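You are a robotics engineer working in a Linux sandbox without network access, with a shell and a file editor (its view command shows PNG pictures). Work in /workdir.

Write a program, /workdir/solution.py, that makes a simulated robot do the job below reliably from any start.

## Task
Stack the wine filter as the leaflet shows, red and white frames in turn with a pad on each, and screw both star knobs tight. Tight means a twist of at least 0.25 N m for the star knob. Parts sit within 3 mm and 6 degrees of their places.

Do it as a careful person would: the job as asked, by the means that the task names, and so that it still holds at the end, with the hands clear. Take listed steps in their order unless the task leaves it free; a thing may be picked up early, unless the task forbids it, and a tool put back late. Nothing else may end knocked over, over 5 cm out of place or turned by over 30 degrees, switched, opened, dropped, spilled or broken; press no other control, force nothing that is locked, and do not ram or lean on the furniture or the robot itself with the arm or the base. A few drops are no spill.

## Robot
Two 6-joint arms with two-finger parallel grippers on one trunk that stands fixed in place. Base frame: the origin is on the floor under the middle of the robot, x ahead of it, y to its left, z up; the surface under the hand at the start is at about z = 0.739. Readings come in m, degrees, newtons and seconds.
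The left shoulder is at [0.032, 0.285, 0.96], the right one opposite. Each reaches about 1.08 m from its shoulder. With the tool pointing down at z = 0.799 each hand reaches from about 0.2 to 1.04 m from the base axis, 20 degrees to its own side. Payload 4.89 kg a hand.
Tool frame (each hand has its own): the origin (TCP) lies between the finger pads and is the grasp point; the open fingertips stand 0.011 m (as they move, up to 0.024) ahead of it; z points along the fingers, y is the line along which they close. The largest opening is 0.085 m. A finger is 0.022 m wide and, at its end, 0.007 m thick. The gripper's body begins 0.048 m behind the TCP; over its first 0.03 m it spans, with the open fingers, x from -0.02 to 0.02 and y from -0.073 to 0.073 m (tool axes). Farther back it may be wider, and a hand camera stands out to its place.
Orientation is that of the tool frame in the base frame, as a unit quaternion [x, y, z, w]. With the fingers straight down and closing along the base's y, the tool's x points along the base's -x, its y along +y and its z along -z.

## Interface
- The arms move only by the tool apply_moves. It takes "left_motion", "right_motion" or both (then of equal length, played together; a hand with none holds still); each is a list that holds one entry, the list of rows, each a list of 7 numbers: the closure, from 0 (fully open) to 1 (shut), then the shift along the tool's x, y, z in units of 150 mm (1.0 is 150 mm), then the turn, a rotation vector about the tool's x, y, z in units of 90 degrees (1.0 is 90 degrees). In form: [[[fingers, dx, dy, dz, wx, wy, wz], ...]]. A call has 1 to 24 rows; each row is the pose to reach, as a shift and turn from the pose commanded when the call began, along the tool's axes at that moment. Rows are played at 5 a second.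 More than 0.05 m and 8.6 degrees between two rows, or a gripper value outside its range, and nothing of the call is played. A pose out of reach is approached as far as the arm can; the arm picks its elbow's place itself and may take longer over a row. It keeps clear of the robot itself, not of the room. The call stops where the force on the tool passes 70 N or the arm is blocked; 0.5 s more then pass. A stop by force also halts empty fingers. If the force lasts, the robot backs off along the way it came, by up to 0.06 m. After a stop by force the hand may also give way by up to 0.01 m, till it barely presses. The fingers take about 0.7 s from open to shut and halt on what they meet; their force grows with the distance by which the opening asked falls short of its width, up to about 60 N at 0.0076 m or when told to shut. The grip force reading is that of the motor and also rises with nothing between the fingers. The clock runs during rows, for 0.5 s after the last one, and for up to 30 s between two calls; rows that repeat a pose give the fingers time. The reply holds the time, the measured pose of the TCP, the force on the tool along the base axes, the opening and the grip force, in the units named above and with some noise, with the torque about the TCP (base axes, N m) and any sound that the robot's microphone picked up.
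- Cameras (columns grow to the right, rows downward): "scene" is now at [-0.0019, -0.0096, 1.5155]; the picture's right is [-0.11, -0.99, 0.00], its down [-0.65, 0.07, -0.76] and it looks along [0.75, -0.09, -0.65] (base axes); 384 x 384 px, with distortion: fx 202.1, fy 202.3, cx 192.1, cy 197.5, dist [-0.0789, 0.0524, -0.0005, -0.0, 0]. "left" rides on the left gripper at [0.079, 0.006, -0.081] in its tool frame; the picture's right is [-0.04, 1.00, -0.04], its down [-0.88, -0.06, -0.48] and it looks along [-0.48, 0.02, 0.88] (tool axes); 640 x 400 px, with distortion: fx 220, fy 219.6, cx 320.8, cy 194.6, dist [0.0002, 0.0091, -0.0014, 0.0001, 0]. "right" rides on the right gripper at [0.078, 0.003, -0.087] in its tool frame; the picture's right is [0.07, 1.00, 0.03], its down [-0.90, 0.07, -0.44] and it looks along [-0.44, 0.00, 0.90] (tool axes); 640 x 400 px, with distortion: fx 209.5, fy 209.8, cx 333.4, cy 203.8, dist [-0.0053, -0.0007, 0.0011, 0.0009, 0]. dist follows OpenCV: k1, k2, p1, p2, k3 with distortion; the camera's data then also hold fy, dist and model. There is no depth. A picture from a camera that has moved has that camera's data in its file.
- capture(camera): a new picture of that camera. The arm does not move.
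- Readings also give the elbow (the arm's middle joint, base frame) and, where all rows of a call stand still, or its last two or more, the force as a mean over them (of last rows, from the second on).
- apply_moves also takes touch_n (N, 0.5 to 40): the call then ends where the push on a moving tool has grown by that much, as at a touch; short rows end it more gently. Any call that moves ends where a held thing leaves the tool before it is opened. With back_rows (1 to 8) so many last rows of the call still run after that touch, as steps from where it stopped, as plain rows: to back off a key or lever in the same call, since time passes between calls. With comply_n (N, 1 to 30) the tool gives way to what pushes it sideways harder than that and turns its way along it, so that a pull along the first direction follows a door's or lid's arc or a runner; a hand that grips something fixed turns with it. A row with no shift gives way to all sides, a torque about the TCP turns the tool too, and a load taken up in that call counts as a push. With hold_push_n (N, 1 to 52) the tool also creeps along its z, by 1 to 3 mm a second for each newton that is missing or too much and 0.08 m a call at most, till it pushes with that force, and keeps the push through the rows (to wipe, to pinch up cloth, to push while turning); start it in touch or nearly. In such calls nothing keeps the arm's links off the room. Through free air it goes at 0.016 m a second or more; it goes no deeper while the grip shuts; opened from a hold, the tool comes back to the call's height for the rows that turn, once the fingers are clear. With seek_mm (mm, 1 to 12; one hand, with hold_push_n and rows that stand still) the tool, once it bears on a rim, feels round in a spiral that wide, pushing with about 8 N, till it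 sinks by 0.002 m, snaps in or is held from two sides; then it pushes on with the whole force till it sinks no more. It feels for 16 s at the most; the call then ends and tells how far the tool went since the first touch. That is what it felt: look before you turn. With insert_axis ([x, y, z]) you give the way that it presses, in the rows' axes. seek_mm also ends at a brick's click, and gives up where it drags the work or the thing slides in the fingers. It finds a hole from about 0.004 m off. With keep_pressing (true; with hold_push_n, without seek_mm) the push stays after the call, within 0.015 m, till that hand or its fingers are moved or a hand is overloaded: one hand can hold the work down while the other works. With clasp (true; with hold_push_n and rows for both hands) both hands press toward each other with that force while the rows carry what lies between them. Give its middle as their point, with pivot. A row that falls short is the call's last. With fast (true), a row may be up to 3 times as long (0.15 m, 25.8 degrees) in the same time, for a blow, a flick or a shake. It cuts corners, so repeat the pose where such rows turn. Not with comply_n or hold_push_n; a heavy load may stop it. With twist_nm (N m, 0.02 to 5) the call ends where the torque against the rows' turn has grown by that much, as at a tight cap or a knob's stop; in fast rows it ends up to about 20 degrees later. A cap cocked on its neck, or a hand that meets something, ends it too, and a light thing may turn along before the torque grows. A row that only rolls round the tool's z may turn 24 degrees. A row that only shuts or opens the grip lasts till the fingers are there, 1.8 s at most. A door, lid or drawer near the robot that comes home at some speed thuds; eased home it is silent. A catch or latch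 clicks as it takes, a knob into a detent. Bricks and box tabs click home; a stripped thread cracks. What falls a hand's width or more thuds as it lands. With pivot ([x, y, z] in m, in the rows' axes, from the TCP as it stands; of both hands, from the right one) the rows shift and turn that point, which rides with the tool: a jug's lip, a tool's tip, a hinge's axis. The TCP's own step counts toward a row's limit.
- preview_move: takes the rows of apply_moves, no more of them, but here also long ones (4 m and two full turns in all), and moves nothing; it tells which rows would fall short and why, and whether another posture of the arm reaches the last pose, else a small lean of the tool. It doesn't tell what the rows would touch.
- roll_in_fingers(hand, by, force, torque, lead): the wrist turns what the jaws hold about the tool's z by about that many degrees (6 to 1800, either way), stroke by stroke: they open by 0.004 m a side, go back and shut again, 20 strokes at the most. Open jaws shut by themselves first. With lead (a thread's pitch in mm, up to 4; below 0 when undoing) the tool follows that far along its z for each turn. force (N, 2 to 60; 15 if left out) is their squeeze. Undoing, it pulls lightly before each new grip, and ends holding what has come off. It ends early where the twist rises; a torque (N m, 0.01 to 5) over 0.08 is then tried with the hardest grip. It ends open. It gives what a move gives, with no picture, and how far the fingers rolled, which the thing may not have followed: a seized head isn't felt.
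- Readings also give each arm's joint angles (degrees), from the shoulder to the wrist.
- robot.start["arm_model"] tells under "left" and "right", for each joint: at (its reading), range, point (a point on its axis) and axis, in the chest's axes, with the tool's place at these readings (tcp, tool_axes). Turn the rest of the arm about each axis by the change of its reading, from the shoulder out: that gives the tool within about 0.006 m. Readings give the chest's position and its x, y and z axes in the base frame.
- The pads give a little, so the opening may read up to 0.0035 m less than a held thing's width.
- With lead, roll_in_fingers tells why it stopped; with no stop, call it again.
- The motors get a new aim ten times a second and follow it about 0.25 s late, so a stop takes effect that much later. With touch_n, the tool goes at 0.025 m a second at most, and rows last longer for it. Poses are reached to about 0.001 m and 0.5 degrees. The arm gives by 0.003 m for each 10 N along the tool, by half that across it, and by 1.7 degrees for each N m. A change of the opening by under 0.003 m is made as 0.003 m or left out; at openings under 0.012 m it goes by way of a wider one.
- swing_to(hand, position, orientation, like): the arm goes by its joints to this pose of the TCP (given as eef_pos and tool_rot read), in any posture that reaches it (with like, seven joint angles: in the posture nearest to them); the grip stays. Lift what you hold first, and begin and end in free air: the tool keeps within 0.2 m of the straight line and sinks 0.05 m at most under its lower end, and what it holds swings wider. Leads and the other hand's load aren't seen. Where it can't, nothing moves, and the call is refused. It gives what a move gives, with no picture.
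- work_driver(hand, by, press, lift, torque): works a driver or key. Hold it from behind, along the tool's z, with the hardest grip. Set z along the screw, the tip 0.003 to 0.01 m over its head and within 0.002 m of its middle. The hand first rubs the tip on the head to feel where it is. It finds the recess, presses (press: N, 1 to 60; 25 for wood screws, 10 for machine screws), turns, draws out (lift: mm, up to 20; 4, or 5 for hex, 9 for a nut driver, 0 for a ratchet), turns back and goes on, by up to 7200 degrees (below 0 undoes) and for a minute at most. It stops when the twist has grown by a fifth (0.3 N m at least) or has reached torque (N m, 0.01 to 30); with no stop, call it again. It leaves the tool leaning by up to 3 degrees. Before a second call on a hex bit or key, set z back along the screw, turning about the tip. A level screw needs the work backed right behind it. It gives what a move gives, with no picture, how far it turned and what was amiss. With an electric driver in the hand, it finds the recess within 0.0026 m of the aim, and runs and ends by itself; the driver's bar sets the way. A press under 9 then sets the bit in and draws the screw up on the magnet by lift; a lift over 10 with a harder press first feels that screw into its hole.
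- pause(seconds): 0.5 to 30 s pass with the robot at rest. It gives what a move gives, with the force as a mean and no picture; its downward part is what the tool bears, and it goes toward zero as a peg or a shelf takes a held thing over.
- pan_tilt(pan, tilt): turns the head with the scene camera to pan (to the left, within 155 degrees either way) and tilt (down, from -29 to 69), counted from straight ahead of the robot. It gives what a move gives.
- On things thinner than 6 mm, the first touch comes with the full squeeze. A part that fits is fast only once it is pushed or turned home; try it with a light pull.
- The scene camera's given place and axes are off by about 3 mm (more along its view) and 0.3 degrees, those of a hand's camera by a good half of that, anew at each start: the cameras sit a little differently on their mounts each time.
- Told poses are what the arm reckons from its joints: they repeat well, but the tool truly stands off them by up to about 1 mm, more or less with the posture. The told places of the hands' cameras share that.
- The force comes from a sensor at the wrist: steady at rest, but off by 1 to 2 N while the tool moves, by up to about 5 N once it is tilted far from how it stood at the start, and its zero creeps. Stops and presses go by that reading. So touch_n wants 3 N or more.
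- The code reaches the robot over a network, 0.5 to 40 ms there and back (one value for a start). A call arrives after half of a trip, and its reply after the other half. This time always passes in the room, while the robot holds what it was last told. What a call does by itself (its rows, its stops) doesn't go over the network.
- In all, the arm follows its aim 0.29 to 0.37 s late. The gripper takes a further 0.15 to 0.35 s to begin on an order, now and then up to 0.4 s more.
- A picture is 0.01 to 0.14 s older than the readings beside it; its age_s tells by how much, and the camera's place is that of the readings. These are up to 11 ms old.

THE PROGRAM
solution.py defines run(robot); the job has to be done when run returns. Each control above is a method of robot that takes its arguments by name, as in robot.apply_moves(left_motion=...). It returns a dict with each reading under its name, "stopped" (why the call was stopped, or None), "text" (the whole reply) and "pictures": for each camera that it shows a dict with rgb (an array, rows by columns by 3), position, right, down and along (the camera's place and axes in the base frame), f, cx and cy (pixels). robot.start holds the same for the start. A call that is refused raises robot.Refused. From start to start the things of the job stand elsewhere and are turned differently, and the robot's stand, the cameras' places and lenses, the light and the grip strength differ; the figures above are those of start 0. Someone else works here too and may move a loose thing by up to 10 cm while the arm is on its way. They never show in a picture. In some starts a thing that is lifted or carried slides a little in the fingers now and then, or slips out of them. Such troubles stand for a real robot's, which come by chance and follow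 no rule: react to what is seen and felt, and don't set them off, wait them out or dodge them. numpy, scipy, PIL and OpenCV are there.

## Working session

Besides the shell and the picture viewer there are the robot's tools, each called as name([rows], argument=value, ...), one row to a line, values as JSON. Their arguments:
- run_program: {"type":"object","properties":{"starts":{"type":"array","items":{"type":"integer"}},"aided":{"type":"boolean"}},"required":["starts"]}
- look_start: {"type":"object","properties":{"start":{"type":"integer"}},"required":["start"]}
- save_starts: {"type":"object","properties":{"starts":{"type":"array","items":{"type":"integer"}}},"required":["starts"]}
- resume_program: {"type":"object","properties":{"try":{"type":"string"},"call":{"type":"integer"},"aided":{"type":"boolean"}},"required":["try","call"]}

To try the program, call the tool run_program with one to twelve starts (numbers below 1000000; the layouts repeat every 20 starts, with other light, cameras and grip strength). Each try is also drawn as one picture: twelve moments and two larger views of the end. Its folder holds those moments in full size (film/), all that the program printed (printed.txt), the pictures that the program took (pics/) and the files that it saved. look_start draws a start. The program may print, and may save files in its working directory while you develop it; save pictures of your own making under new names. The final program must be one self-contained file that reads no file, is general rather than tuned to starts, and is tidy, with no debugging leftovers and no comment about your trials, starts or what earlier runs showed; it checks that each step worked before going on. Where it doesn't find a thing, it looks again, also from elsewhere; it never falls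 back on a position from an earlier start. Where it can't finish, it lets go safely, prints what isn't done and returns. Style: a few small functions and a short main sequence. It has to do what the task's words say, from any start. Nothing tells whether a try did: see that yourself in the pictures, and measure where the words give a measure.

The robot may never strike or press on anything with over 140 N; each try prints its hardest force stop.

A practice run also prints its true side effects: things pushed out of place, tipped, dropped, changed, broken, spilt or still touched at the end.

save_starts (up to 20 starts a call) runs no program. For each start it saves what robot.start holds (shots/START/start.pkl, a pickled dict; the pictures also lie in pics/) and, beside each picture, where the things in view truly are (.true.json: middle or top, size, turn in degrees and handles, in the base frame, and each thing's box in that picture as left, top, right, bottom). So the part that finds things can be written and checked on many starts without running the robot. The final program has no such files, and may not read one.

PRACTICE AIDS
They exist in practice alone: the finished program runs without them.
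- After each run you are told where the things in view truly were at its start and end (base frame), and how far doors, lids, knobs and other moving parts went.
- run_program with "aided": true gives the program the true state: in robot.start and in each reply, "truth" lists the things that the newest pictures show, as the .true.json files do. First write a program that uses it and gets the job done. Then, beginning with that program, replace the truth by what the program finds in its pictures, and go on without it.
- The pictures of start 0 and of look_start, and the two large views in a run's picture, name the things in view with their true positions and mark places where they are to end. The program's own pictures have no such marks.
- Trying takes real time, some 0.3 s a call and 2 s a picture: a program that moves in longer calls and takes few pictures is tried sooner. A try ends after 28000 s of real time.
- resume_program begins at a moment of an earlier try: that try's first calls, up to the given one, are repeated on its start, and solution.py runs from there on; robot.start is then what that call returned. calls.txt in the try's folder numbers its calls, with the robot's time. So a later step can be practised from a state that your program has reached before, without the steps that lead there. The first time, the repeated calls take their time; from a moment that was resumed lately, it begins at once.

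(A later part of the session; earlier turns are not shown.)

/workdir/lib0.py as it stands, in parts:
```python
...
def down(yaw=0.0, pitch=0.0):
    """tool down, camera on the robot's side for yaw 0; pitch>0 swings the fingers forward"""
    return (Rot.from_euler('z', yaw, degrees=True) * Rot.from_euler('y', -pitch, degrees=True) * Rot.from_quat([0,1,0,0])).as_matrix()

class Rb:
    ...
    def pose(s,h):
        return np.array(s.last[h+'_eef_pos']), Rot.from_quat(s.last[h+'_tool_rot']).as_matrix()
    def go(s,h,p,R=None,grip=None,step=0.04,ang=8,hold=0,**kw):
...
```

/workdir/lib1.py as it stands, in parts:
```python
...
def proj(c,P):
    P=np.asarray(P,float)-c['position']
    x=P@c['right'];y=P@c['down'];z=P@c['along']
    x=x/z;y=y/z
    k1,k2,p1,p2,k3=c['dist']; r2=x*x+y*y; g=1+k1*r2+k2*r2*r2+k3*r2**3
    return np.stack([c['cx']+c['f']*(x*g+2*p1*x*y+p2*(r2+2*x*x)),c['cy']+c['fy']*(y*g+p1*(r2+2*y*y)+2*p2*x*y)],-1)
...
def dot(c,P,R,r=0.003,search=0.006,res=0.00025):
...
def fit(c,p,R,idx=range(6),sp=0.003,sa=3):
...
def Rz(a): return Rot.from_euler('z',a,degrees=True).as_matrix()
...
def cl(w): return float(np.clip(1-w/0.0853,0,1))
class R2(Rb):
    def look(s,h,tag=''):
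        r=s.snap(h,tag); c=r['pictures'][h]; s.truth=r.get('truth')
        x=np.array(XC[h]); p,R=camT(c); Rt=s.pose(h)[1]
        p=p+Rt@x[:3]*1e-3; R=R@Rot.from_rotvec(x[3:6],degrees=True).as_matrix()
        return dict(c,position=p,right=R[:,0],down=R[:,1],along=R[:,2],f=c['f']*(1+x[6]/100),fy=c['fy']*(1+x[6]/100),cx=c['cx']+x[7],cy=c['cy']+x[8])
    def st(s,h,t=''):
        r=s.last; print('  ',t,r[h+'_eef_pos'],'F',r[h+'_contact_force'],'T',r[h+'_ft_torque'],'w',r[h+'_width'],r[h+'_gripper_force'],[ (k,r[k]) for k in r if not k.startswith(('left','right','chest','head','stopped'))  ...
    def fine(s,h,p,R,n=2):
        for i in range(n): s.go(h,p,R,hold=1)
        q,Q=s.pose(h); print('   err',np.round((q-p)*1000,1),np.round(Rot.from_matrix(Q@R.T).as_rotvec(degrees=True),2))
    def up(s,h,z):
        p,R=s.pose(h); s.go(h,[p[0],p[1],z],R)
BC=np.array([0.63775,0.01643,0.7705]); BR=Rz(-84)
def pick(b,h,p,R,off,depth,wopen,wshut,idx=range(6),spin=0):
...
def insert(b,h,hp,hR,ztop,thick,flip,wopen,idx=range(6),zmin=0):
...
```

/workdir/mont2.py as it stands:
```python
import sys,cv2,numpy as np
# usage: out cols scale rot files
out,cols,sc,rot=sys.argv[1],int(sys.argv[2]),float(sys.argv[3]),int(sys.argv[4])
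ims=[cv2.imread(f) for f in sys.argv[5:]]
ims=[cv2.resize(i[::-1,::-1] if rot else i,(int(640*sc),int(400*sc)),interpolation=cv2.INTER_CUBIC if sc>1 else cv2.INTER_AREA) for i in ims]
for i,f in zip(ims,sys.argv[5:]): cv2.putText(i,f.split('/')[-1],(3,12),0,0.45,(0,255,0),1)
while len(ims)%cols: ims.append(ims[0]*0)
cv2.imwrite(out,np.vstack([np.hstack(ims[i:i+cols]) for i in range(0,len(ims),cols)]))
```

resume_program(try="006_start2", call=49, aided=true)

```text
start 2: the program ran to its end; ended at 316 s after 155 calls; force stops 0; side effects: none; picture: runs/007_start2/film.png
truly, at the start (base frame, m): red filter frame middle [0.485, 0.377, 0.756], turned 16.0 degrees; filter pad middle [0.574, 0.218, 0.764], turned -5.0 degrees; white filter frame middle [0.78, -0.367, 0.756], turned 74.0 degrees; filter pad middle [0.613, -0.197, 0.764], turned 0.0 degrees; red filter frame middle [0.758, 0.373, 0.759], turned 91.0 degrees; filter pad middle [0.725, 0.233, 0.764], turned -169.0 degrees; white filter frame middle [0.569, -0.391, 0.754], turned 178.0 degrees; filter pad middle [0.765, -0.183, 0.764], turned -153.0 degrees; pressure plate middle [0.764, 0.007, 0.765], turned -43.0 degrees; washer middle [0.664, 0.149, 0.762], turned 128.0 degrees; washer middle [0.688, -0.101, 0.762], turned 87.0 degrees; star knob middle [0.519, 0.0, 0.756], turned -58.0 degrees; star knob middle [0.476, -0.09, 0.756], turned 53.0 degrees; filter base middle [0.628, 0.016, 0.804], turned -84.0 degrees; grey plastic board middle [0.67, 0.02, 0.753], turned -84.0 degrees; wine filter leaflet middle [0.931, 0.078, 0.876], turned -81.0 degrees
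truly, at the end (base frame, m): red filter frame middle [0.638, 0.016, 0.806], turned 96.0 degrees; filter pad middle [0.638, 0.017, 0.783], turned 96.0 degrees; white filter frame middle [0.759, -0.426, 0.749], turned 72.0 degrees; filter pad middle [0.638, 0.016, 0.798], turned -84.0 degrees; red filter frame middle [0.639, 0.016, 0.776], turned 96.0 degrees; filter pad middle [0.638, 0.016, 0.813], turned -84.0 degrees; white filter frame middle [0.638, 0.017, 0.791], turned 96.0 degrees; filter pad middle [0.638, 0.016, 0.817], turned 96.0 degrees; pressure plate middle [0.639, 0.016, 0.831], turned -84.0 degrees; washer middle [0.664, 0.149, 0.762], turned 128.0 degrees; washer middle [0.688, -0.101, 0.762], turned 87.0 degrees; star knob middle [0.519, 0.0, 0.756], turned -58.0 degrees; star knob middle [0.476, -0.09, 0.756], turned 53.0 degrees; filter base middle [0.628, 0.016, 0.804], turned -84.0 degrees; grey plastic board middle [0.67, 0.02, 0.753], turned -84.0 degrees; wine filter leaflet middle [0.931, 0.078, 0.876], turned -81.0 degrees
.3, 0.6, 0.0] T [-0.1, -0.05, -0.01] w 0.0071 0.0 []
  fit [] [0. 0. 0.] [0. 0. 0.] []
   home [0.6381, 0.0166, 0.8429] F [-0.1, 0.6, -0.1] T [-0.09, -0.02, 0.0] w 0.0071 0.1 []
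   top at 55.0 want 57.4
   open [0.6381, 0.0165, 0.8428] F [-0.2, 0.7, 0.2] T [-0.11, -0.04, 0.0] w 0.0224 0.0 []
  fit [1, 2, 5] [ 0.1 -0.5 -9.3] [-5.9 -1.3  0.3] [ 0. -0. -0. -0.  0.  1.]
  fit [0, 1, 2, 3, 4, 5] [0.2 0.3 0.7] [-0.1  0.2 -0.4] [-1. -1.  1.  0.  0.  0. -0.  1.  0.  1. -0. -0.]
   above [0.8155, -0.1571, 0.8032] F [0.0, 0.1, 0.2] T [-0.05, -0.01, 0.0] w 0.0424 0.0 []
   down [0.8153, -0.1579, 0.7837] F [-0.3, 0.7, 0.1] T [-0.12, -0.04, 0.01] w 0.0424 0.1 []
   shut [0.8154, -0.1571, 0.7826] F [-0.4, 0.3, -0.1] T [-0.08, -0.05, -0.01] w 0.0265 81.8 []
   lifted [0.8148, -0.1574, 0.9196] F [0.5, 0.4, -0.7] T [-0.06, 0.06, -0.03] w 0.0265 81.7 []
  fit [0, 1, 2, 3] [ 0.8 -0.3 -0.2] [-0.3 -0.  -0.5] [-1. -0.  1. -0.  1.  0. -0.  1.]
   inhand [55.7  0.1 16.9] [-0.1 -0.8  0.3]
   err [-0.1  0.1  0.9] [-0.24 -0.35  0.23]
   in [0.6435, -0.04, 0.8647] F [0.1, 0.5, -0.3] T [-0.09, -0.01, 0.01] w 0.0265 81.8 []
  fit [0, 1, 2, 3] [ 0.1 -0.2  0.3] [ 0.1  0.  -0. ] [-1. -1.  1. -1.  1.  0. -0.  1.]
   home [0.6437, -0.0392, 0.846] F [0.0, 0.6, -0.2] T [-0.1, -0.05, -0.03] w 0.0265 81.4 []
   top at 59.3 want 61.199999999999996
   open [0.6437, -0.0392, 0.8459] F [-0.2, 0.3, -0.3] T [-0.06, -0.02, 0.0] w 0.0364 0.0 []
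  fit [0, 1, 2, 3, 5] [ -0.3  -0.4 -12.5] [-0.1  0.6 -0.1] [ 0.  0. -0.  0. -0. -0.  0.  0.  1. -1.]
  fit [4, 5] [-0.2  0.2  0. ] [0.  0.  0.2] [ 1. -0. -1. -0.]
   above [0.7638, 0.0077, 0.8067] F [0.0, 0.7, 0.0] T [-0.13, 0.01, -0.01] w 0.0351 0.0 []
   down [0.7635, 0.0069, 0.7868] F [-0.8, 0.5, -0.1] T [-0.07, -0.09, -0.01] w 0.0351 0.0 []
   shut [0.7639, 0.007, 0.7871] F [0.1, 0.5, -0.3] T [-0.08, -0.08, -0.01] w 0.0112 81.7 []
   lifted [0.7638, 0.0067, 0.9201] F [-0.3, 0.6, -2.2] T [-0.09, -0.04, -0.01] w 0.0112 82.0 []
  fit [4, 5] [0.6 0.4 0.4] [ 0.   0.  -0.4] [ 1. -0. -1. -0.]
   inhand [-0.7  0.4 26.6] [  0.2   0.1 -89.8]
   err [-0.4  0.3  0.8] [-0.44  0.18 -0.05]
   in [0.6373, 0.0158, 0.8788] F [0.0, 0.2, -2.1] T [-0.04, 0.0, -0.01] w 0.0112 81.7 []
  fit [4, 5] [-0.8 -0.4  0.6] [-0. -0.  0.] [ 0.  0. -0.  0.]
   home [0.6375, 0.0159, 0.865] F [-0.5, 0.3, 1.7] T [0.1, -0.05, 0.01] w 0.0112 82.0 []
   top at 67.9 want 68.0
   open [0.6374, 0.016, 0.8631] F [-0.3, 0.7, 0.2] T [-0.12, -0.05, -0.02] w 0.0304 0.0 []
  fit [] [0. 0. 0.] [0. 0. 0.] []
```

```bash
cd /workdir; cut -c1-150 runs/007_start2/printed.txt | grep -v -E "above|open|err" | sed -n '1,62p'; ls runs/007_start2/pics/*.png | wc -l;  python3 mont2.py pics/m.png 4 0.7 1 $(ls runs/007_start2/pics/*.png | tail -n 15 | sed '3,4d;7d')
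```

```text
  fit [0, 1, 2, 3, 4, 5] [-0.6 -0.6  0.3] [ 6.9 -0.1  0.3] [-0. -1.  1.  1. -1.  0.  0. -0. -0.  1. -0. -0.]
   down [0.5686, -0.3941, 0.775] F [-0.1, -0.5, -0.1] T [0.05, -0.02, 0.01] w 0.0272 0.1 []
   shut [0.5676, -0.3931, 0.7753] F [-0.1, 0.0, 1.0] T [0.0, -0.01, 0.01] w 0.0132 52.4 []
   lifted [0.5682, -0.3934, 0.9196] F [-0.1, 0.0, -0.8] T [-0.02, -0.03, 0.0] w 0.0132 52.4 []
  fit [0, 3, 4, 5] [ 0.3 -0.5  0.3] [-0.1  0.5  0.3] [-0. -0.  0. -0.  0.  1. -0.  0.]
   inhand [-1.3  0.  14.7] [ 0.3 -0.2  0.1]
   in [0.6378, 0.0174, 0.8704] F [-0.2, 0.4, -0.8] T [-0.07, -0.03, 0.0] w 0.0132 52.0 []
  fit [0, 3, 4, 5] [-0.2  0.3  0.3] [-0. -0.  0.] [-0. -0.  0. -0.  0.  2.  0.  0.]
   home [0.6376, 0.018, 0.8117] F [0.2, 0.4, 2.3] T [0.09, 0.1, -0.01] w 0.0132 52.3 []
   top at 26.5 want 26.8
  fit [0, 1, 2, 3, 4] [-0.5  0.4 -0.3] [0.2 0.3 0.3] [-1.  1.  0. -1.  0.  1.  0. -0.  0. -1.]
  fit [0, 1, 2, 3, 4, 5] [-0.5 -0.   1. ] [ 0.   0.1 -0.1] [-1. -1.  1.  0.  0.  0. -0.  1. -0.  1. -0. -0.]
   down [0.6691, -0.1972, 0.7843] F [0.3, 0.7, 0.0] T [-0.11, 0.04, 0.0] w 0.0424 0.0 []
   shut [0.6679, -0.197, 0.7836] F [-0.2, 0.6, -0.1] T [-0.1, -0.04, -0.01] w 0.0265 31.3 []
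   lifted [0.6686, -0.1969, 0.9201] F [0.1, 0.3, -0.4] T [-0.05, -0.01, -0.01] w 0.0265 31.8 []
  fit [0, 1, 2, 3] [ 0.3 -0.6 -0.1] [-0.2  0.1  0.1] [-0. -0.  0. -0.  0.  0. -0.  0.]
   inhand [54.9 -0.  16.4] [ 0.   0.3 -0.2]
   in [0.6428, -0.0383, 0.8662] F [-0.3, 0.8, 0.2] T [-0.12, -0.09, 0.0] w 0.0265 31.9 []
  fit [0, 1, 2, 3] [-0.2  0.1  0.3] [ 0. -0. -0.] [-0. -0.  0. -0.  0.  0. -0.  1.]
STOP stopped in row 8 (right hand): the force on the tool changed by as muc
   home [0.6429, -0.0382, 0.8527] F [-0.4, 0.4, 1.2] T [-0.07, -0.07, 0.0] w 0.0265 31.0 []
   top at 65.5 want 30.599999999999998
  fit [1, 2, 5] [-0.6  0.3 14.7] [10.4 -1.6  0.3] [-1.  0.  0.  0.  0. -4.]
  fit [0, 1, 2, 3, 5] [-0.5  0.2 -1. ] [-5.  -4.1 -0.4] [-0. -1.  1.  0.  0.  0. -0.  1. -0. -2.]
   down [0.4832, 0.3785, 0.7758] F [0.1, 0.4, 0.1] T [-0.06, 0.01, 0.0] w 0.0272 0.0 []
   shut [0.4832, 0.3789, 0.7758] F [0.4, 0.3, 0.4] T [-0.05, 0.04, 0.0] w 0.0132 53.3 []
   lifted [0.4839, 0.3784, 0.9209] F [0.0, -0.2, -1.0] T [0.01, 0.0, -0.03] w 0.0132 54.1 []
  fit [0, 3, 4, 5] [-0.5  0.5  0.1] [ 0.2 -0.1 -0.1] [-0. -0. -0. -0.  0.  2.  0.  0.]
   inhand [-0.6  0.1 14.9] [-0.3 -0.2  0.1]
   in [0.6381, 0.0157, 0.8713] F [0.2, 0.1, -0.1] T [-0.05, 0.01, 0.01] w 0.0132 53.3 []
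  fit [0, 3, 5] [-0.  -0.1  0.1] [ 0.1 -0.2 -0.1] [-0. -0. -0.  0.  0. -0.]
   home [0.6376, 0.0155, 0.8265] F [0.1, 0.1, 0.4] T [0.04, -0.07, 0.04] w 0.0132 54.1 []
   top at 41.1 want 42.1
  fit [0, 1, 2, 3, 5] [-0.6 -0.1 -0.9] [0.  0.4 0.1] [ 0.  0. -0. -0.  0.  0.  0. -0. -0.  0.]
  fit [0, 1, 2, 3, 4, 5] [-0.7 -0.2  0.4] [-0.1  0.1  0.3] [ 0.  0. -1. -0.  1. -0.  0.  0.  0.  1. -0. -0.]
   down [0.7795, 0.2443, 0.7836] F [0.2, 0.2, 0.6] T [-0.06, 0.06, 0.01] w 0.0424 0.1 []
   shut [0.7786, 0.2434, 0.7837] F [0.5, 1.0, 2.6] T [-0.13, 0.13, 0.0] w 0.0267 30.9 []
   lifted [0.7786, 0.2434, 0.9197] F [0.3, 0.1, -0.2] T [-0.03, 0.05, -0.01] w 0.0267 31.2 []
  fit [0, 1, 2, 3] [-0.4  0.2 -0.2] [ 0.1  0.4 -0.3] [ 0.  1. -1. -0.  1. -1.  0.  0.]
   inhand [55.   0.7 17.6] [-0.2 -0.1  0.5]
   in [0.6326, 0.0709, 0.8673] F [-0.1, 0.3, 0.3] T [-0.06, -0.02, 0.0] w 0.0267 31.2 []
  fit [0, 1, 2, 3] [ 0.3  0.2 -0.2] [-0. -0.  0.] [ 0.  1. -1. -0.  1. -1.  0.  0.]
STOP stopped in row 12 (left hand): the force on the tool changed by as muc
   home [0.6324, 0.0708, 0.8349] F [0.4, 0.1, 1.1] T [-0.01, 0.06, 0.01] w 0.0267 31.2 []
   top at 47.2 want 45.900000000000006
  fit [0, 1, 2, 3] [ 0.  -0.3 -0.8] [-0.1  0.1  0.1] [ 0. -0.  0.  0. -0.  0.  0. -0.]
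  fit [] [0. 0. 0.] [0. 0. 0.] []
   down [0.7806, -0.3667, 0.7785] F [1.0, 0.2, 4.8] T [-0.05, 0.11, -0.01] w 0.0267 0.1 []
   shut [0.7802, -0.3675, 0.7794] F [0.1, 1.5, 7.3] T [-0.14, 0.04, -0.02] w 0.0071 0.0 []
   lifted [0.7795, -0.3677, 0.9193] F [-0.1, 0.3, -0.4] T [-0.07, -0.02, -0.02] w 0.0071 0.1 []
  fit [] [0. 0. 0.] [0. 0. 0.] []
   inhand [ 0.4 -0.4 17.4] [ 0.1  0.1 -0.3]
   in [0.6382, 0.0157, 0.8752] F [-0.3, 0.6, 0.0] T [-0.1, -0.05, -0.01] w 0.0071 0.0 []
  fit [] [0. 0. 0.] [0. 0. 0.] []
   home [0.6381, 0.0166, 0.8429] F [-0.1, 0.6, -0.1] T [-0.09, -0.02, 0.0] w 0.0071 0.1 []
   top at 55.0 want 57.4
  fit [1, 2, 5] [ 0.1 -0.5 -9.3] [-5.9 -1.3  0.3] [ 0. -0. -0. -0.  0.  1.]
  fit [0, 1, 2, 3, 4, 5] [0.2 0.3 0.7] [-0.1  0.2 -0.4] [-1. -1.  1.  0.  0.  0. -0.  1.  0.  1. -0. -0.]
   down [0.8153, -0.1579, 0.7837] F [-0.3, 0.7, 0.1] T [-0.12, -0.04, 0.01] w 0.0424 0.1 []
   shut [0.8154, -0.1571, 0.7826] F [-0.4, 0.3, -0.1] T [-0.08, -0.05, -0.01] w 0.0265 81.8 []
   lifted [0.8148, -0.1574, 0.9196] F [0.5, 0.4, -0.7] T [-0.06, 0.06, -0.03] w 0.0265 81.7 []
  fit [0, 1, 2, 3] [ 0.8 -0.3 -0.2] [-0.3 -0.  -0.5] [-1. -0.  1. -0.  1.  0. -0.  1.]
31
```

View /workdir/pics/m.png

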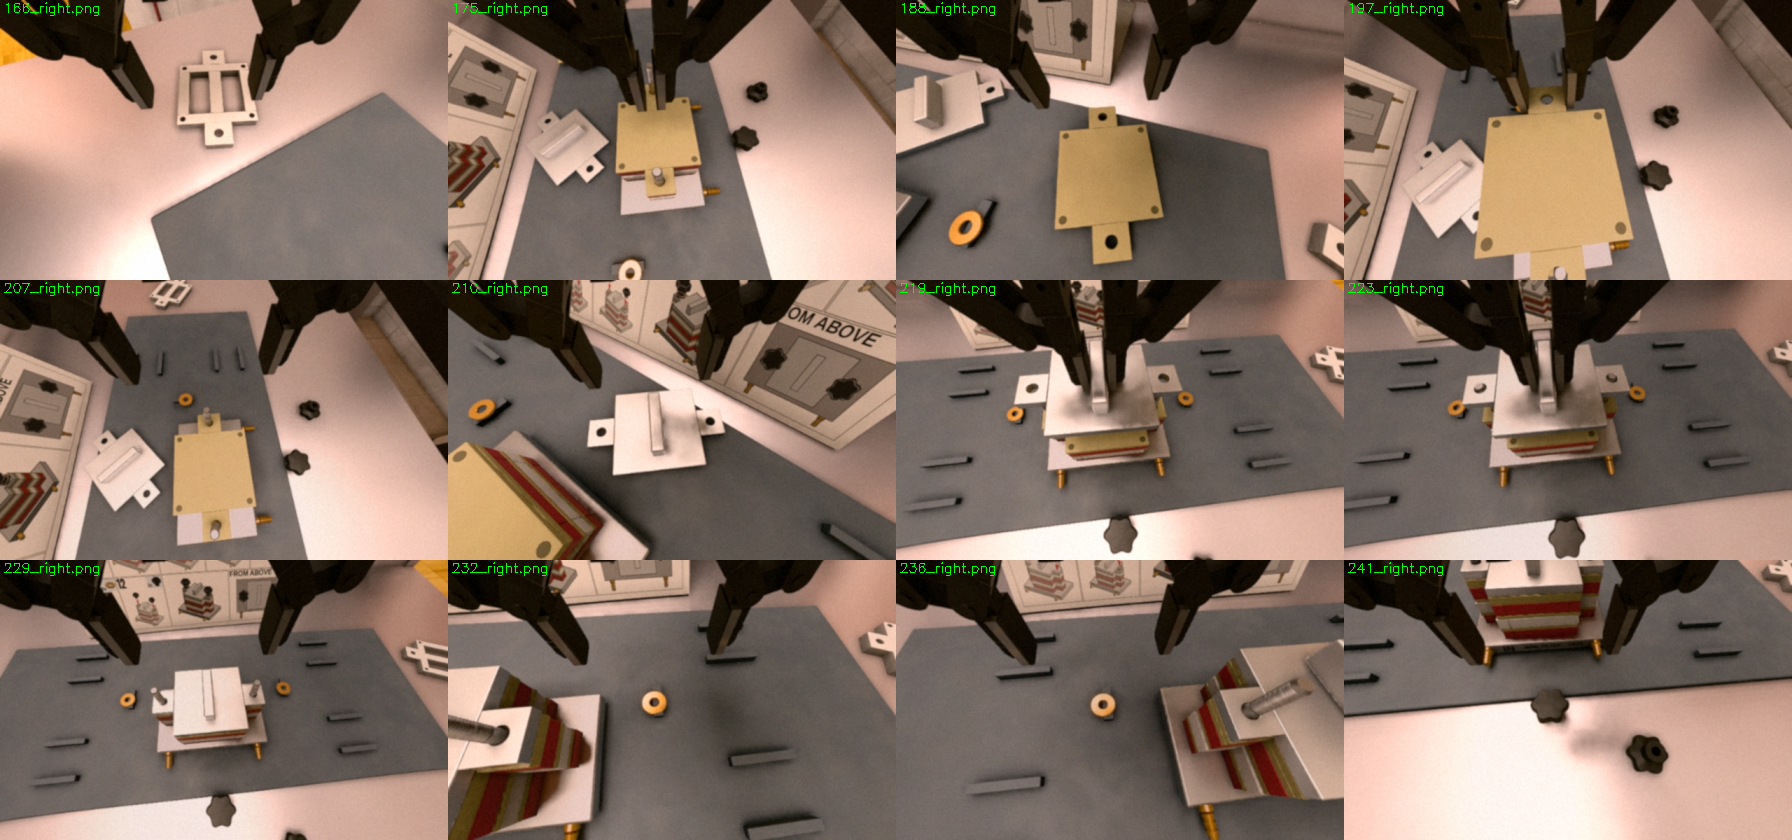

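```bash
cd /workdir && grep -n capture runs/007_start2/calls.txt | awk '{printf "%s ",$1}'; cat > ex5.py <<'E'
def run(robot):
    global BC,BR
    b=R2(robot); BR=Rz(-84.16); h='right'
    hp,hR=pick(b,h,np.array([0.759,-0.426,0.755]),Rz(72),0,0.009,0.027,0.0)
    TR=BR@Rz(180)
    def T(z,dx=0): Q=TR@hR.T; return BC+z*Z-Q@hp+dx*BR[:,1],Q
    b.go(h,*T(0.125)); b.fine(h,*T(0.098)); 
    for z in (0.08,0.066):
        b.go(h,*T(z),step=0.0015,touch_n=4)
        for dx in (0.5,1,1.5,2,2.5,3,0,-0.5,-1,-1.5,-2,-2.5,-3,0):
            r=b.go(h,*T(z,dx/1000),hold=2); t,Q=b.pose(h)
            print(z,dx,np.round(BR.T@(t+Q@hp-BC)*1000,1),np.round(BR.T@r[h+'_contact_force'],1))
    b.go(h,*T(0.055),step=0.003,touch_n=6); b.go(h,*b.pose(h),grip=cl(0.022),hold=4); b.up(h,0.92)
    hp,hR=pick(b,h,np.array([0.765,-0.183,0.766]),Rz(-153),-0.056,0.007,0.042,0.02)
    insert(b,h,hp,hR,0.0605,0.0038,1,0.036)
    hp,hR=pick(b,h,np.array([0.764,0.007,0.760]),Rz(-43),0,-0.003,0.035,0.0,idx=[4,5],spin=-90)
    insert(b,h,hp,hR,0.068,0.007,0,0.03,idx=[4,5])
    for p,sg in (([0.688,-0.101,0.763],1),([0.664,0.149,0.763],-1)):
        p=np.array(p); Q=down(6)
        b.go(h,[p[0],p[1],0.92],Q,grip=cl(0.04)); b.go(h,p+[0.02,0,0.05],Q,hold=1); c=b.look(h)
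        uv=dot(c,p,np.eye(3),0.0045); x=least_squares(lambda x:proj(c,p+[*x,0])-uv,[0,0],x_scale=1e-3).x; p[:2]+=x; print('washer',x)
        b.go(h,p+[0,0,0.04],Q); b.go(h,p+[0,0,0.0235-0.005],Q,step=0.003,touch_n=5); b.go(h,*b.pose(h),grip=cl(0.0205),hold=5); b.st(h,'shut')
        hp=Q.T@(p-b.pose(h)[0]); hp[1]=0
        b.up(h,0.92); rod=BC+sg*H*BR[:,0]
        b.go(h,rod+0.13*Z-Q@hp,Q); b.fine(h,rod+0.089*Z-Q@hp,Q); b.look(h)
        b.go(h,rod+0.070*Z-Q@hp,Q,step=0.0015,touch_n=4); b.st(h,'home'); b.look(h)
        b.go(h,*b.pose(h),grip=cl(0.035),hold=4); b.up(h,0.92)
    b.go(h,[0.519,0,0.92],down(-58),grip=cl(0.06)); b.go(h,[0.529,-0.017,0.82],down(-58),hold=1); b.look(h)
E
cat lib0.py lib1.py ex5.py > solution.py
```

```text
3:3 12:12 20:20 24:24 30:30 33:33 41:41 45:45 53:53 61:61 65:65 70:70 73:73 81:81 85:85 90:90 94:94 102:102 106:106 111:111 114:114 122:122 126:126 131:131 135:135 143:143 147:147 152:152 155:155 163:163 167:167 172:172 175:175 183:183 187:187 192:192 195:195 199:199 203:203 
```

resume_program(try="007_start2", call=134, aided=true)

```text
start 2: the program ran to its end; ended at 386 s after 117 calls; force stops 0; side effects: none; picture: runs/008_start2/film.png
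truly, at the start (base frame, m): red filter frame middle [0.485, 0.377, 0.756], turned 16.0 degrees; filter pad middle [0.574, 0.218, 0.764], turned -5.0 degrees; white filter frame middle [0.78, -0.367, 0.756], turned 74.0 degrees; filter pad middle [0.613, -0.197, 0.764], turned 0.0 degrees; red filter frame middle [0.758, 0.373, 0.759], turned 91.0 degrees; filter pad middle [0.725, 0.233, 0.764], turned -169.0 degrees; white filter frame middle [0.569, -0.391, 0.754], turned 178.0 degrees; filter pad middle [0.765, -0.183, 0.764], turned -153.0 degrees; pressure plate middle [0.764, 0.007, 0.765], turned -43.0 degrees; washer middle [0.664, 0.149, 0.762], turned 128.0 degrees; washer middle [0.688, -0.101, 0.762], turned 87.0 degrees; star knob middle [0.519, 0.0, 0.756], turned -58.0 degrees; star knob middle [0.476, -0.09, 0.756], turned 53.0 degrees; filter base middle [0.628, 0.016, 0.804], turned -84.0 degrees; grey plastic board middle [0.67, 0.02, 0.753], turned -84.0 degrees; wine filter leaflet middle [0.931, 0.078, 0.876], turned -81.0 degrees
truly, at the end (base frame, m): red filter frame middle [0.638, 0.016, 0.802], turned 96.0 degrees; filter pad middle [0.638, 0.017, 0.783], turned 96.0 degrees; white filter frame middle [0.786, -0.369, 0.755], turned 77.0 degrees; filter pad middle [0.613, -0.197, 0.764], turned 0.0 degrees; red filter frame middle [0.639, 0.016, 0.776], turned 96.0 degrees; filter pad middle [0.638, 0.016, 0.81], turned -84.0 degrees; white filter frame middle [0.638, 0.017, 0.791], turned 96.0 degrees; filter pad middle [0.638, 0.017, 0.814], turned 96.0 degrees; pressure plate middle [0.638, 0.017, 0.828], turned -84.0 degrees; washer middle [0.633, 0.069, 0.824], turned 115.0 degrees; washer middle [0.644, -0.035, 0.824],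 turned 87.0 degrees; star knob middle [0.519, 0.0, 0.756], turned -58.0 degrees; star knob middle [0.476, -0.09, 0.756], turned 53.0 degrees; filter base middle [0.628, 0.016, 0.804], turned -84.0 degrees; grey plastic board middle [0.67, 0.02, 0.753], turned -84.0 degrees; wine filter leaflet middle [0.931, 0.078, 0.876], turned -81.0 degrees
 [-0.3, 0.8, -0.4] T [-0.15, -0.06, 0.0] w 0.0416 0.0 []
   down [0.8154, -0.1574, 0.7832] F [-0.2, 0.2, -0.4] T [-0.03, -0.03, 0.0] w 0.0416 0.1 []
   shut [0.8154, -0.1575, 0.7835] F [-0.3, 0.4, 0.4] T [-0.1, -0.01, 0.01] w 0.0265 79.7 []
   lifted [0.8145, -0.1567, 0.9194] F [-0.3, 0.3, -0.4] T [-0.06, -0.04, -0.02] w 0.0265 79.6 []
  fit [0, 1, 2, 3] [-0.3 -0.2 -3.4] [-4.8 -0.8  0.2] [-0. -1.  1. -0.  0.  1. -0.  0.]
   inhand [56.1 -0.  20.9] [ 0.2 -5.   0.1]
   err [ 0.3 -0.8 -0.8] [ 0.18  0.14 -0.3 ]
   in [0.6441, -0.0407, 0.8651] F [0.1, 0.1, -0.1] T [-0.03, -0.01, 0.01] w 0.0265 79.9 []
  fit [0, 1, 2, 3] [ 0.1 -0.5 -0.3] [-0.  -0.1  0.1] [-0. -0.  1.  0. -0.  1. -0. -0.]
   home [0.6436, -0.0408, 0.8451] F [0.2, 0.2, -0.3] T [-0.05, -0.04, -0.02] w 0.0265 79.8 []
   top at 58.8 want 60.5
   open [0.6436, -0.0408, 0.8452] F [-0.4, 0.2, -0.1] T [-0.05, -0.05, 0.02] w 0.0364 0.1 []
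  fit [0, 1, 2, 3, 5] [ -0.4  -0.7 -15.4] [0.1 0.7 0.1] [ 1. -0.  0.  0. -1. -0. -0. -0. -0.  2.]
  fit [4, 5] [-0.1  0.2  0. ] [0.  0.  0.2] [ 2. -0. -1. -0.]
   above [0.7641, 0.0066, 0.8074] F [-0.4, 1.1, -0.1] T [-0.18, -0.06, -0.01] w 0.0351 0.0 []
   down [0.7641, 0.0074, 0.7871] F [-0.2, 0.3, -0.3] T [-0.05, -0.04, -0.01] w 0.0351 0.1 []
   shut [0.7641, 0.0075, 0.787] F [-1.0, 0.9, -0.2] T [-0.15, -0.13, 0.0] w 0.0112 81.3 []
   lifted [0.7634, 0.0074, 0.9204] F [-0.5, 0.6, -2.6] T [-0.11, -0.08, -0.02] w 0.0112 82.0 []
  fit [4, 5] [0.1 0.4 0.3] [ 0.  0. -0.] [ 1. -0. -1. -0.]
   inhand [ 0.2  0.3 26.6] [ -0.   -0.  -90.1]
   err [0.5 0.2 0.5] [ 0.03  0.   -0.34]
   in [0.6377, 0.0162, 0.8792] F [2.4, 0.6, -2.1] T [-0.13, -0.12, 0.15] w 0.0112 81.4 []
  fit [4, 5] [-0.7 -0.3  0.3] [ 0.1  0.  -0.1] [ 0.  0. -0.  0.]
   home [0.6385, 0.0167, 0.8653] F [-0.7, 0.9, 3.1] T [-0.34, -0.16, 0.01] w 0.0112 81.4 []
   top at 68.2 want 68.0
   open [0.6383, 0.0166, 0.8653] F [-0.4, 0.6, -0.2] T [-0.11, -0.06, 0.0] w 0.0304 0.2 []
  fit [] [0. 0. 0.] [0. 0. 0.] []
washer [-0.00050107 -0.00012787]
   shut [0.6876, -0.1017, 0.7814] F [-0.4, 0.9, -0.2] T [-0.16, -0.05, 0.0] w 0.0224 20.5 []
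   err [ 0.  -0.3  0. ] [-0.01  0.23  0.31]
   home [0.6435, -0.0357, 0.8584] F [-0.5, 0.8, 0.1] T [-0.14, -0.07, 0.0] w 0.0224 21.2 []
washer [-0.00084125  0.00044104]
   shut [0.6634, 0.1498, 0.7806] F [-0.4, 0.7, 0.1] T [-0.12, -0.07, 0.0] w 0.022 20.9 []
   err [ 0.9  0.2 -0.2] [-0.11 -0.01 -0.04]
   home [0.6322, 0.0682, 0.8582] F [-0.3, 0.6, 0.2] T [-0.12, -0.06, 0.0] w 0.022 20.6 []
```

```bash
cd /workdir; cut -c1-150 runs/008_start2/printed.txt | sed -n '1,8p'; ls runs/008_start2/film; sed -n '70,80p;133,137p' runs/008_start2/calls.txt;  sed -n '70,80p;133,137p' runs/007_start2/calls.txt; python3 mont2.py pics/m.png 3 0.8 1 $(ls runs/008_start2/pics/*_right.png | tail -n 7 | sed '4d')
```

```text
  fit [3] [ 0.3 -4.1  1.4] [ 0.5 -1.1 -3.3] [-0. -0.]
   above [0.7588, -0.4296, 0.7916] F [-0.2, 0.2, -0.1] T [-0.05, -0.04, 0.0] w 0.0267 0.0 []
STOP stopped in row 6 (right hand): the force on the tool changed by as muc
   down [0.7591, -0.4302, 0.779] F [-0.2, 0.5, 0.4] T [-0.08, -0.04, -0.02] w 0.0267 0.0 []
   shut [0.7602, -0.4301, 0.7793] F [-0.4, 1.0, 15.0] T [0.11, -0.09, -0.02] w 0.0 72.1 []
STOP stopped in row 4 (right hand): the held thing left the tool; the comma
   lifted [0.7588, -0.4303, 0.9202] F [-0.1, 1.0, -0.3] T [-0.16, -0.02, -0.01] w 0.0 65.2 []
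   err [ 0.5  0.  -0. ] [0.15 0.1  0.23]
00_83s.png
01_102s.png
02_115s.png
03_136s.png
04_152s.png
05_179s.png
06_199s.png
07_235s.png
08_262s.png
09_308s.png
10_344s.png
11_386s.png
70 118.7 s capture
71 121.6 s apply_moves
72 123.0 s apply_moves
73 123.0 s capture
74 124.7 s apply_moves
75 126.3 s apply_moves
76 128.4 s apply_moves
77 129.8 s apply_moves
78 131.1 s apply_moves
79 133.9 s apply_moves
80 134.9 s apply_moves
133 218.4 s apply_moves
134 219.9 s apply_moves
135 221.5 s apply_moves
136 223.1 s apply_moves
137 223.1 s capture
70 118.6 s capture
71 121.5 s apply_moves
72 122.9 s apply_moves
73 123.0 s capture
74 124.6 s apply_moves
75 126.4 s apply_moves
76 128.4 s apply_moves
77 129.9 s apply_moves
78 131.1 s apply_moves
79 133.9 s apply_moves
80 135.0 s apply_moves
133 216.1 s apply_moves
134 217.5 s apply_moves
135 217.5 s capture
136 219.2 s apply_moves
137 220.8 s apply_moves
```

View /workdir/pics/m.png

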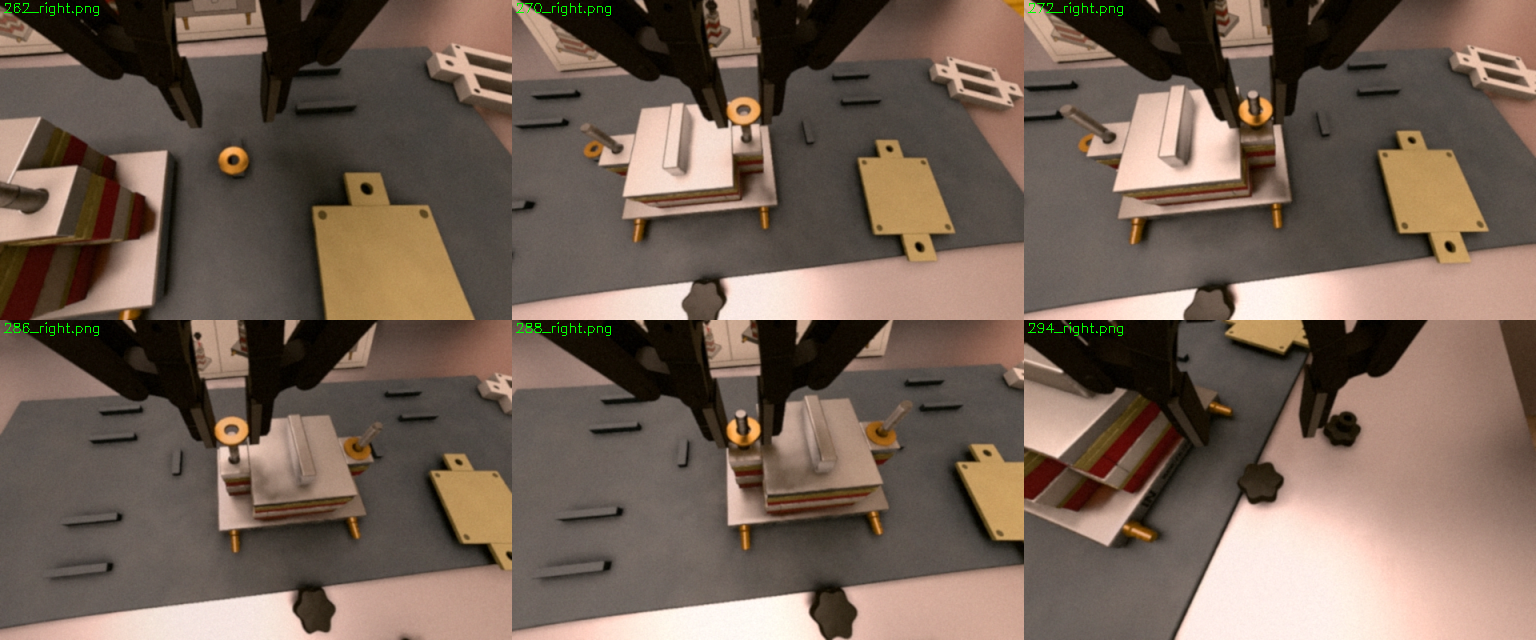

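```bash
cd /workdir && cat > ex6.py <<'E'
def run(robot):
    global BC,BR
    b=R2(robot); BR=Rz(-84.16); h='left'
    b.go('right',[0.45,-0.42,1.02],down())
    hp,hR=pick(b,h,np.array([0.758,0.373,0.765]),Rz(91-180),0,0.009,0.027,0.0)
    TR=BR
    def T(z,dx=0): Q=TR@hR.T; return BC+z*Z-Q@hp+dx*BR[:,1],Q
    b.go(h,*T(0.125)); b.fine(h,*T(0.098)); 
    for z in (0.08,0.04):
        b.go(h,*T(z),step=0.0015,touch_n=4)
        for dx in (0.7,1.4,2.1,2.8,0,-0.7,-1.4,-2.1,-2.8,0):
            r=b.go(h,*T(z,dx/1000),hold=1); t,Q=b.pose(h)
            print(z,dx,np.round(BR.T@(t+Q@hp-BC)*1000,1),np.round(BR.T@r[h+'_contact_force'],1))
    b.go(h,*T(0.011),step=0.003,touch_n=6); b.go(h,*b.pose(h),grip=cl(0.022),hold=4); b.up(h,0.92)
    b.go(h,*b.pose(h),grip=0,hold=4); fit(b.look(h,'done'),BC+0.0115*Z,BR)
    Q=down(2)
    b.go(h,[0.519,0,0.92],Q,grip=cl(0.05)); b.go(h,[0.539,0,0.82],Q,hold=1); b.look(h)
    b.go(h,[0.519,0,0.81],Q);b.go(h,[0.519,0,0.769+0.0225-0.013],Q,step=0.004,touch_n=5); b.go(h,*b.pose(h),grip=cl(0.026),hold=5); b.st(h,'shut')
    b.up(h,0.92); rod=BC-H*BR[:,0]; zb=0.0225+0.012
    b.go(h,rod+0.15*Z,Q); b.fine(h,rod+(0.087+zb)*Z,Q); b.look(h)
    b.go(h,rod+(0.070+zb)*Z,Q,step=0.001,touch_n=4); b.st(h,'on'); print('bottom at',b.pose(h)[0][2]-zb-BC[2])
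    for i in range(3):
        b.last=r=robot.roll_in_fingers(hand=h,by=720,force=20,torque=0.35,lead=2.0); print(r['clock'],r['stopped'],[l for l in r['text'].split('\n') if not l.startswith(('left_','right_','chest','head','clock'))]); b.st(h); b.look(h); print([t for t in b.truth if t['name']=='star knob' and t['centre'][2]>0.8])
    b.go(h,*b.pose(h),grip=cl(0.05),hold=3); b.up(h,0.94)
    # flip
    k=np.array([0.476,-0.09,0.750]); Q=down(53-60,30); t=k+0.001*Z-Q[:,2]*0.0225+Rz(-7)@[0.003,0,0]
    b.go(h,t+0.15*Z,Q); b.go(h,t+0.04*Z,Q); b.go(h,t,Q,step=0.004,touch_n=5); b.go(h,*b.pose(h),grip=cl(0.026),hold=5); b.st(h,'shut'); b.look(h)
    hp=Q.T@(k-t); b.go(h,t+0.06*Z,Q)
    Q=down(-90,30); k=np.array([0.44,0.05,0.744+0.018]); b.go(h,k+0.06*Z-Q@hp,Q)
    Q=down(-90,-60); b.go(h,k+0.04*Z-Q@hp,Q); b.go(h,k-0.004*Z-Q@hp,Q,step=0.002,touch_n=4); b.st(h,'set'); print(b.last[h+'_joint angles'],b.pose(h)[0]+Q@hp)
    b.go(h,*b.pose(h),grip=cl(0.06),hold=5); b.up(h,0.85); b.go(h,k+[0.02,0,0.06],down(0),hold=1); b.look(h);  print([t for t in b.truth if t['name']=='star knob'])
    b.go(h,k+[0,0.02,0.06],down(90),hold=1); b.look(h)
E
cat lib0.py lib1.py ex6.py > solution.py
```

```text
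(no output)
```

run_program(starts=[2], aided=true)

```text
start 2: the program ran to its end; ended at 274 s after 74 calls; force stops 0; side effects: none; picture: runs/009_start2/film.png
truly, at the start (base frame, m): red filter frame middle [0.485, 0.377, 0.756], turned 16.0 degrees; filter pad middle [0.574, 0.218, 0.764], turned -5.0 degrees; white filter frame middle [0.78, -0.367, 0.756], turned 74.0 degrees; filter pad middle [0.613, -0.197, 0.764], turned 0.0 degrees; red filter frame middle [0.758, 0.373, 0.759], turned 91.0 degrees; filter pad middle [0.725, 0.233, 0.764], turned -169.0 degrees; white filter frame middle [0.569, -0.391, 0.754], turned 178.0 degrees; filter pad middle [0.765, -0.183, 0.764], turned -153.0 degrees; pressure plate middle [0.764, 0.007, 0.765], turned -43.0 degrees; washer middle [0.664, 0.149, 0.762], turned 128.0 degrees; washer middle [0.688, -0.101, 0.762], turned 87.0 degrees; star knob middle [0.519, 0.0, 0.756], turned -58.0 degrees; star knob middle [0.476, -0.09, 0.756], turned 53.0 degrees; filter base middle [0.628, 0.016, 0.804], turned -84.0 degrees; grey plastic board middle [0.67, 0.02, 0.753], turned -84.0 degrees; wine filter leaflet middle [0.931, 0.078, 0.876], turned -81.0 degrees
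truly, at the end (base frame, m): red filter frame middle [0.484, 0.377, 0.756], turned 16.0 degrees; filter pad middle [0.573, 0.217, 0.764], turned -5.0 degrees; white filter frame middle [0.78, -0.368, 0.756], turned 75.0 degrees; filter pad middle [0.612, -0.198, 0.764], turned 0.0 degrees; red filter frame middle [0.637, 0.016, 0.776], turned 96.0 degrees; filter pad middle [0.723, 0.233, 0.764], turned -169.0 degrees; white filter frame middle [0.568, -0.393, 0.754], turned 179.0 degrees; filter pad middle [0.765, -0.183, 0.764], turned -153.0 degrees; pressure plate middle [0.763, 0.006, 0.765], turned -43.0 degrees; washer middle [0.662, 0.149, 0.762], turned 128.0 degrees; washer middle [0.687, -0.101, 0.762], turned 88.0 degrees; star knob middle [0.449, 0.044, 0.759], turned 0.0 degrees; filter base middle [0.627, 0.015, 0.804], turned -84.0 degrees; grey plastic board middle [0.669, 0.02, 0.753], turned -84.0 degrees
topped in row 7 (left hand): the force on the tool changed by as much
0.04 0.7 [-0.2 -0.4 39.4] [ 0.4 -3.6  0.8]
0.04 1.4 [-0.  -0.1 39.3] [-1.7 -8.4  1. ]
0.04 2.1 [ 0.   2.2 39.9] [ 0.8 -7.3 -0.3]
0.04 2.8 [ 0.1  2.9 40.1] [ 0.4 -8.2 -1.3]
0.04 0 [ 0.1  2.7 42. ] [ 0.3 -0.6 -0.5]
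0.04 -0.7 [-0.5  1.1 39.7] [ 0.7  4.3 -0.1]
0.04 -1.4 [-0.4 -0.4 40.3] [-0.4  7.5 -0.8]
0.04 -2.1 [ 0.2 -2.4 40.4] [-1.1  7.1 -1.1]
0.04 -2.8 [ 0.3 -2.5 40.4] [0.2 8.4 0.2]
0.04 0 [ 0.1 -2.2 38.6] [ 0.4  2.2 -1.2]
  fit [0, 1, 2, 3, 5] [-1.4 -0.4 -0.6] [ 0.5  0.1 -0.3] [-0. -0.  1.  0. -1.  0.  0. -0.  1.  0.]
   shut [0.5193, 0.0001, 0.7783] F [-0.1, 0.0, 0.9] T [0.0, -0.02, 0.01] w 0.0308 44.5 []
   err [-0.3  0.3 -0.4] [0.   0.   0.06]
STOP stopped in row 11 (left hand): the force on the tool changed by as muc
   on [0.6322, 0.068, 0.8832] F [0.2, -0.3, 0.5] T [0.04, -0.02, 0.01] w 0.0308 45.0 []
bottom at 0.07820000000000005
126.0 None ['fingers rolled: 720.0', 'strokes: 6']
    [0.6308, 0.0678, 0.8814] F [0.0, -0.2, 0.4] T [0.02, 0.0, -0.01] w 0.0452 0.1 [('fingers rolled', 720.0), ('strokes', 6)]
[{'name': 'star knob', 'centre': [0.632, 0.068, 0.859], 'size': [0.036, 0.031, 0.025], 'yaw': -58.0, 'tilt': 0, 'foot_top_z': [0.847, 0.872]}]
183.6 None ['fingers rolled: 720.0', 'strokes: 6']
    [0.631, 0.0679, 0.8799] F [0.0, 0.6, 0.2] T [-0.1, 0.0, -0.01] w 0.0452 0.0 [('fingers rolled', 720.0), ('strokes', 6)]
[{'name': 'star knob', 'centre': [0.631, 0.068, 0.857], 'size': [0.036, 0.031, 0.025], 'yaw': -59.0, 'tilt': 0, 'foot_top_z': [0.844, 0.869]}]
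240.7 None ['fingers rolled: 720.0', 'strokes: 6']
    [0.6311, 0.0681, 0.8781] F [-0.2, 0.3, 0.4] T [-0.07, -0.02, -0.01] w 0.0452 0.2 [('fingers rolled', 720.0), ('strokes', 6)]
[{'name': 'star knob', 'centre': [0.631, 0.068, 0.854], 'size': [0.036, 0.031, 0.025], 'yaw': -58.0, 'tilt': 0, 'foot_top_z': [0.842, 0.867]}]
   shut [0.4675, -0.0885, 0.7704] F [0.9, 2.6, 1.0] T [-0.34, 0.18, -0.17] w 0.0308 50.3 []
STOP stopped in row 22 (left hand): the force on the tool changed by as muc
   set [0.4402, 0.0293, 0.7704] F [0.5, 2.7, -1.7] T [0.16, 0.1, 0.12] w 0.0308 50.1 []
[46.8, 52.2, 0.0, 77.7, 78.0, 126.5, -24.9] [0.4402     0.04978557 0.76215   ]
[{'name': 'star knob', 'centre': [0.631, 0.068, 0.854], 'size': [0.036, 0.031, 0.025], 'yaw': -58.0, 'tilt': 0, 'foot_top_z': [0.842, 0.867]}, {'name': 'star knob', 'centre': [0.449, 0.044, 0.759], 'size': [0.036, 0.031, 0.025], 'yaw': 0.0, 'tilt': 90, 'foot_top_z': [0.736, 0.782]}]
```

```bash
cd /workdir; cut -c1-150 runs/009_start2/printed.txt | sed -n '6,18p'; python3 mont2.py pics/m.png 3 0.8 1 $(ls runs/009_start2/pics/*_left.png | tail -n 8 | sed '3,4d')
```

```text
   err [-0.  -0.4  0.3] [-0.08  0.16  0.01]
0.08 0.7 [ 0.7  0.5 80. ] [-0.6 -0.   0. ]
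0.08 1.4 [ 0.   0.9 79.5] [ 0.9 -2.6 -0.1]
0.08 2.1 [-0.6  0.9 79.8] [-1.6 -6.7 -0.7]
0.08 2.8 [-0.3  2.  80.2] [-0.9 -6.3  0. ]
0.08 0 [ 0.3  2.2 80.6] [-1.2 -3.5 -1. ]
0.08 -0.7 [-0.1  0.4 80. ] [-0.7  1.4 -0.4]
0.08 -1.4 [ 0.2  0.1 79.8] [-1.5  5.4 -0.9]
0.08 -2.1 [ 0.4 -1.6 81.1] [ 0.5  7.6 -1.8]
0.08 -2.8 [-0.1 -2.9 80.6] [ 0.9  7.7 -0.2]
0.08 0 [ 0.1 -2.  78.9] [ 0.4  1.5 -0.4]
STOP stopped in row 7 (left hand): the force on the tool changed by as much
0.04 0.7 [-0.2 -0.4 39.4] [ 0.4 -3.6  0.8]
```

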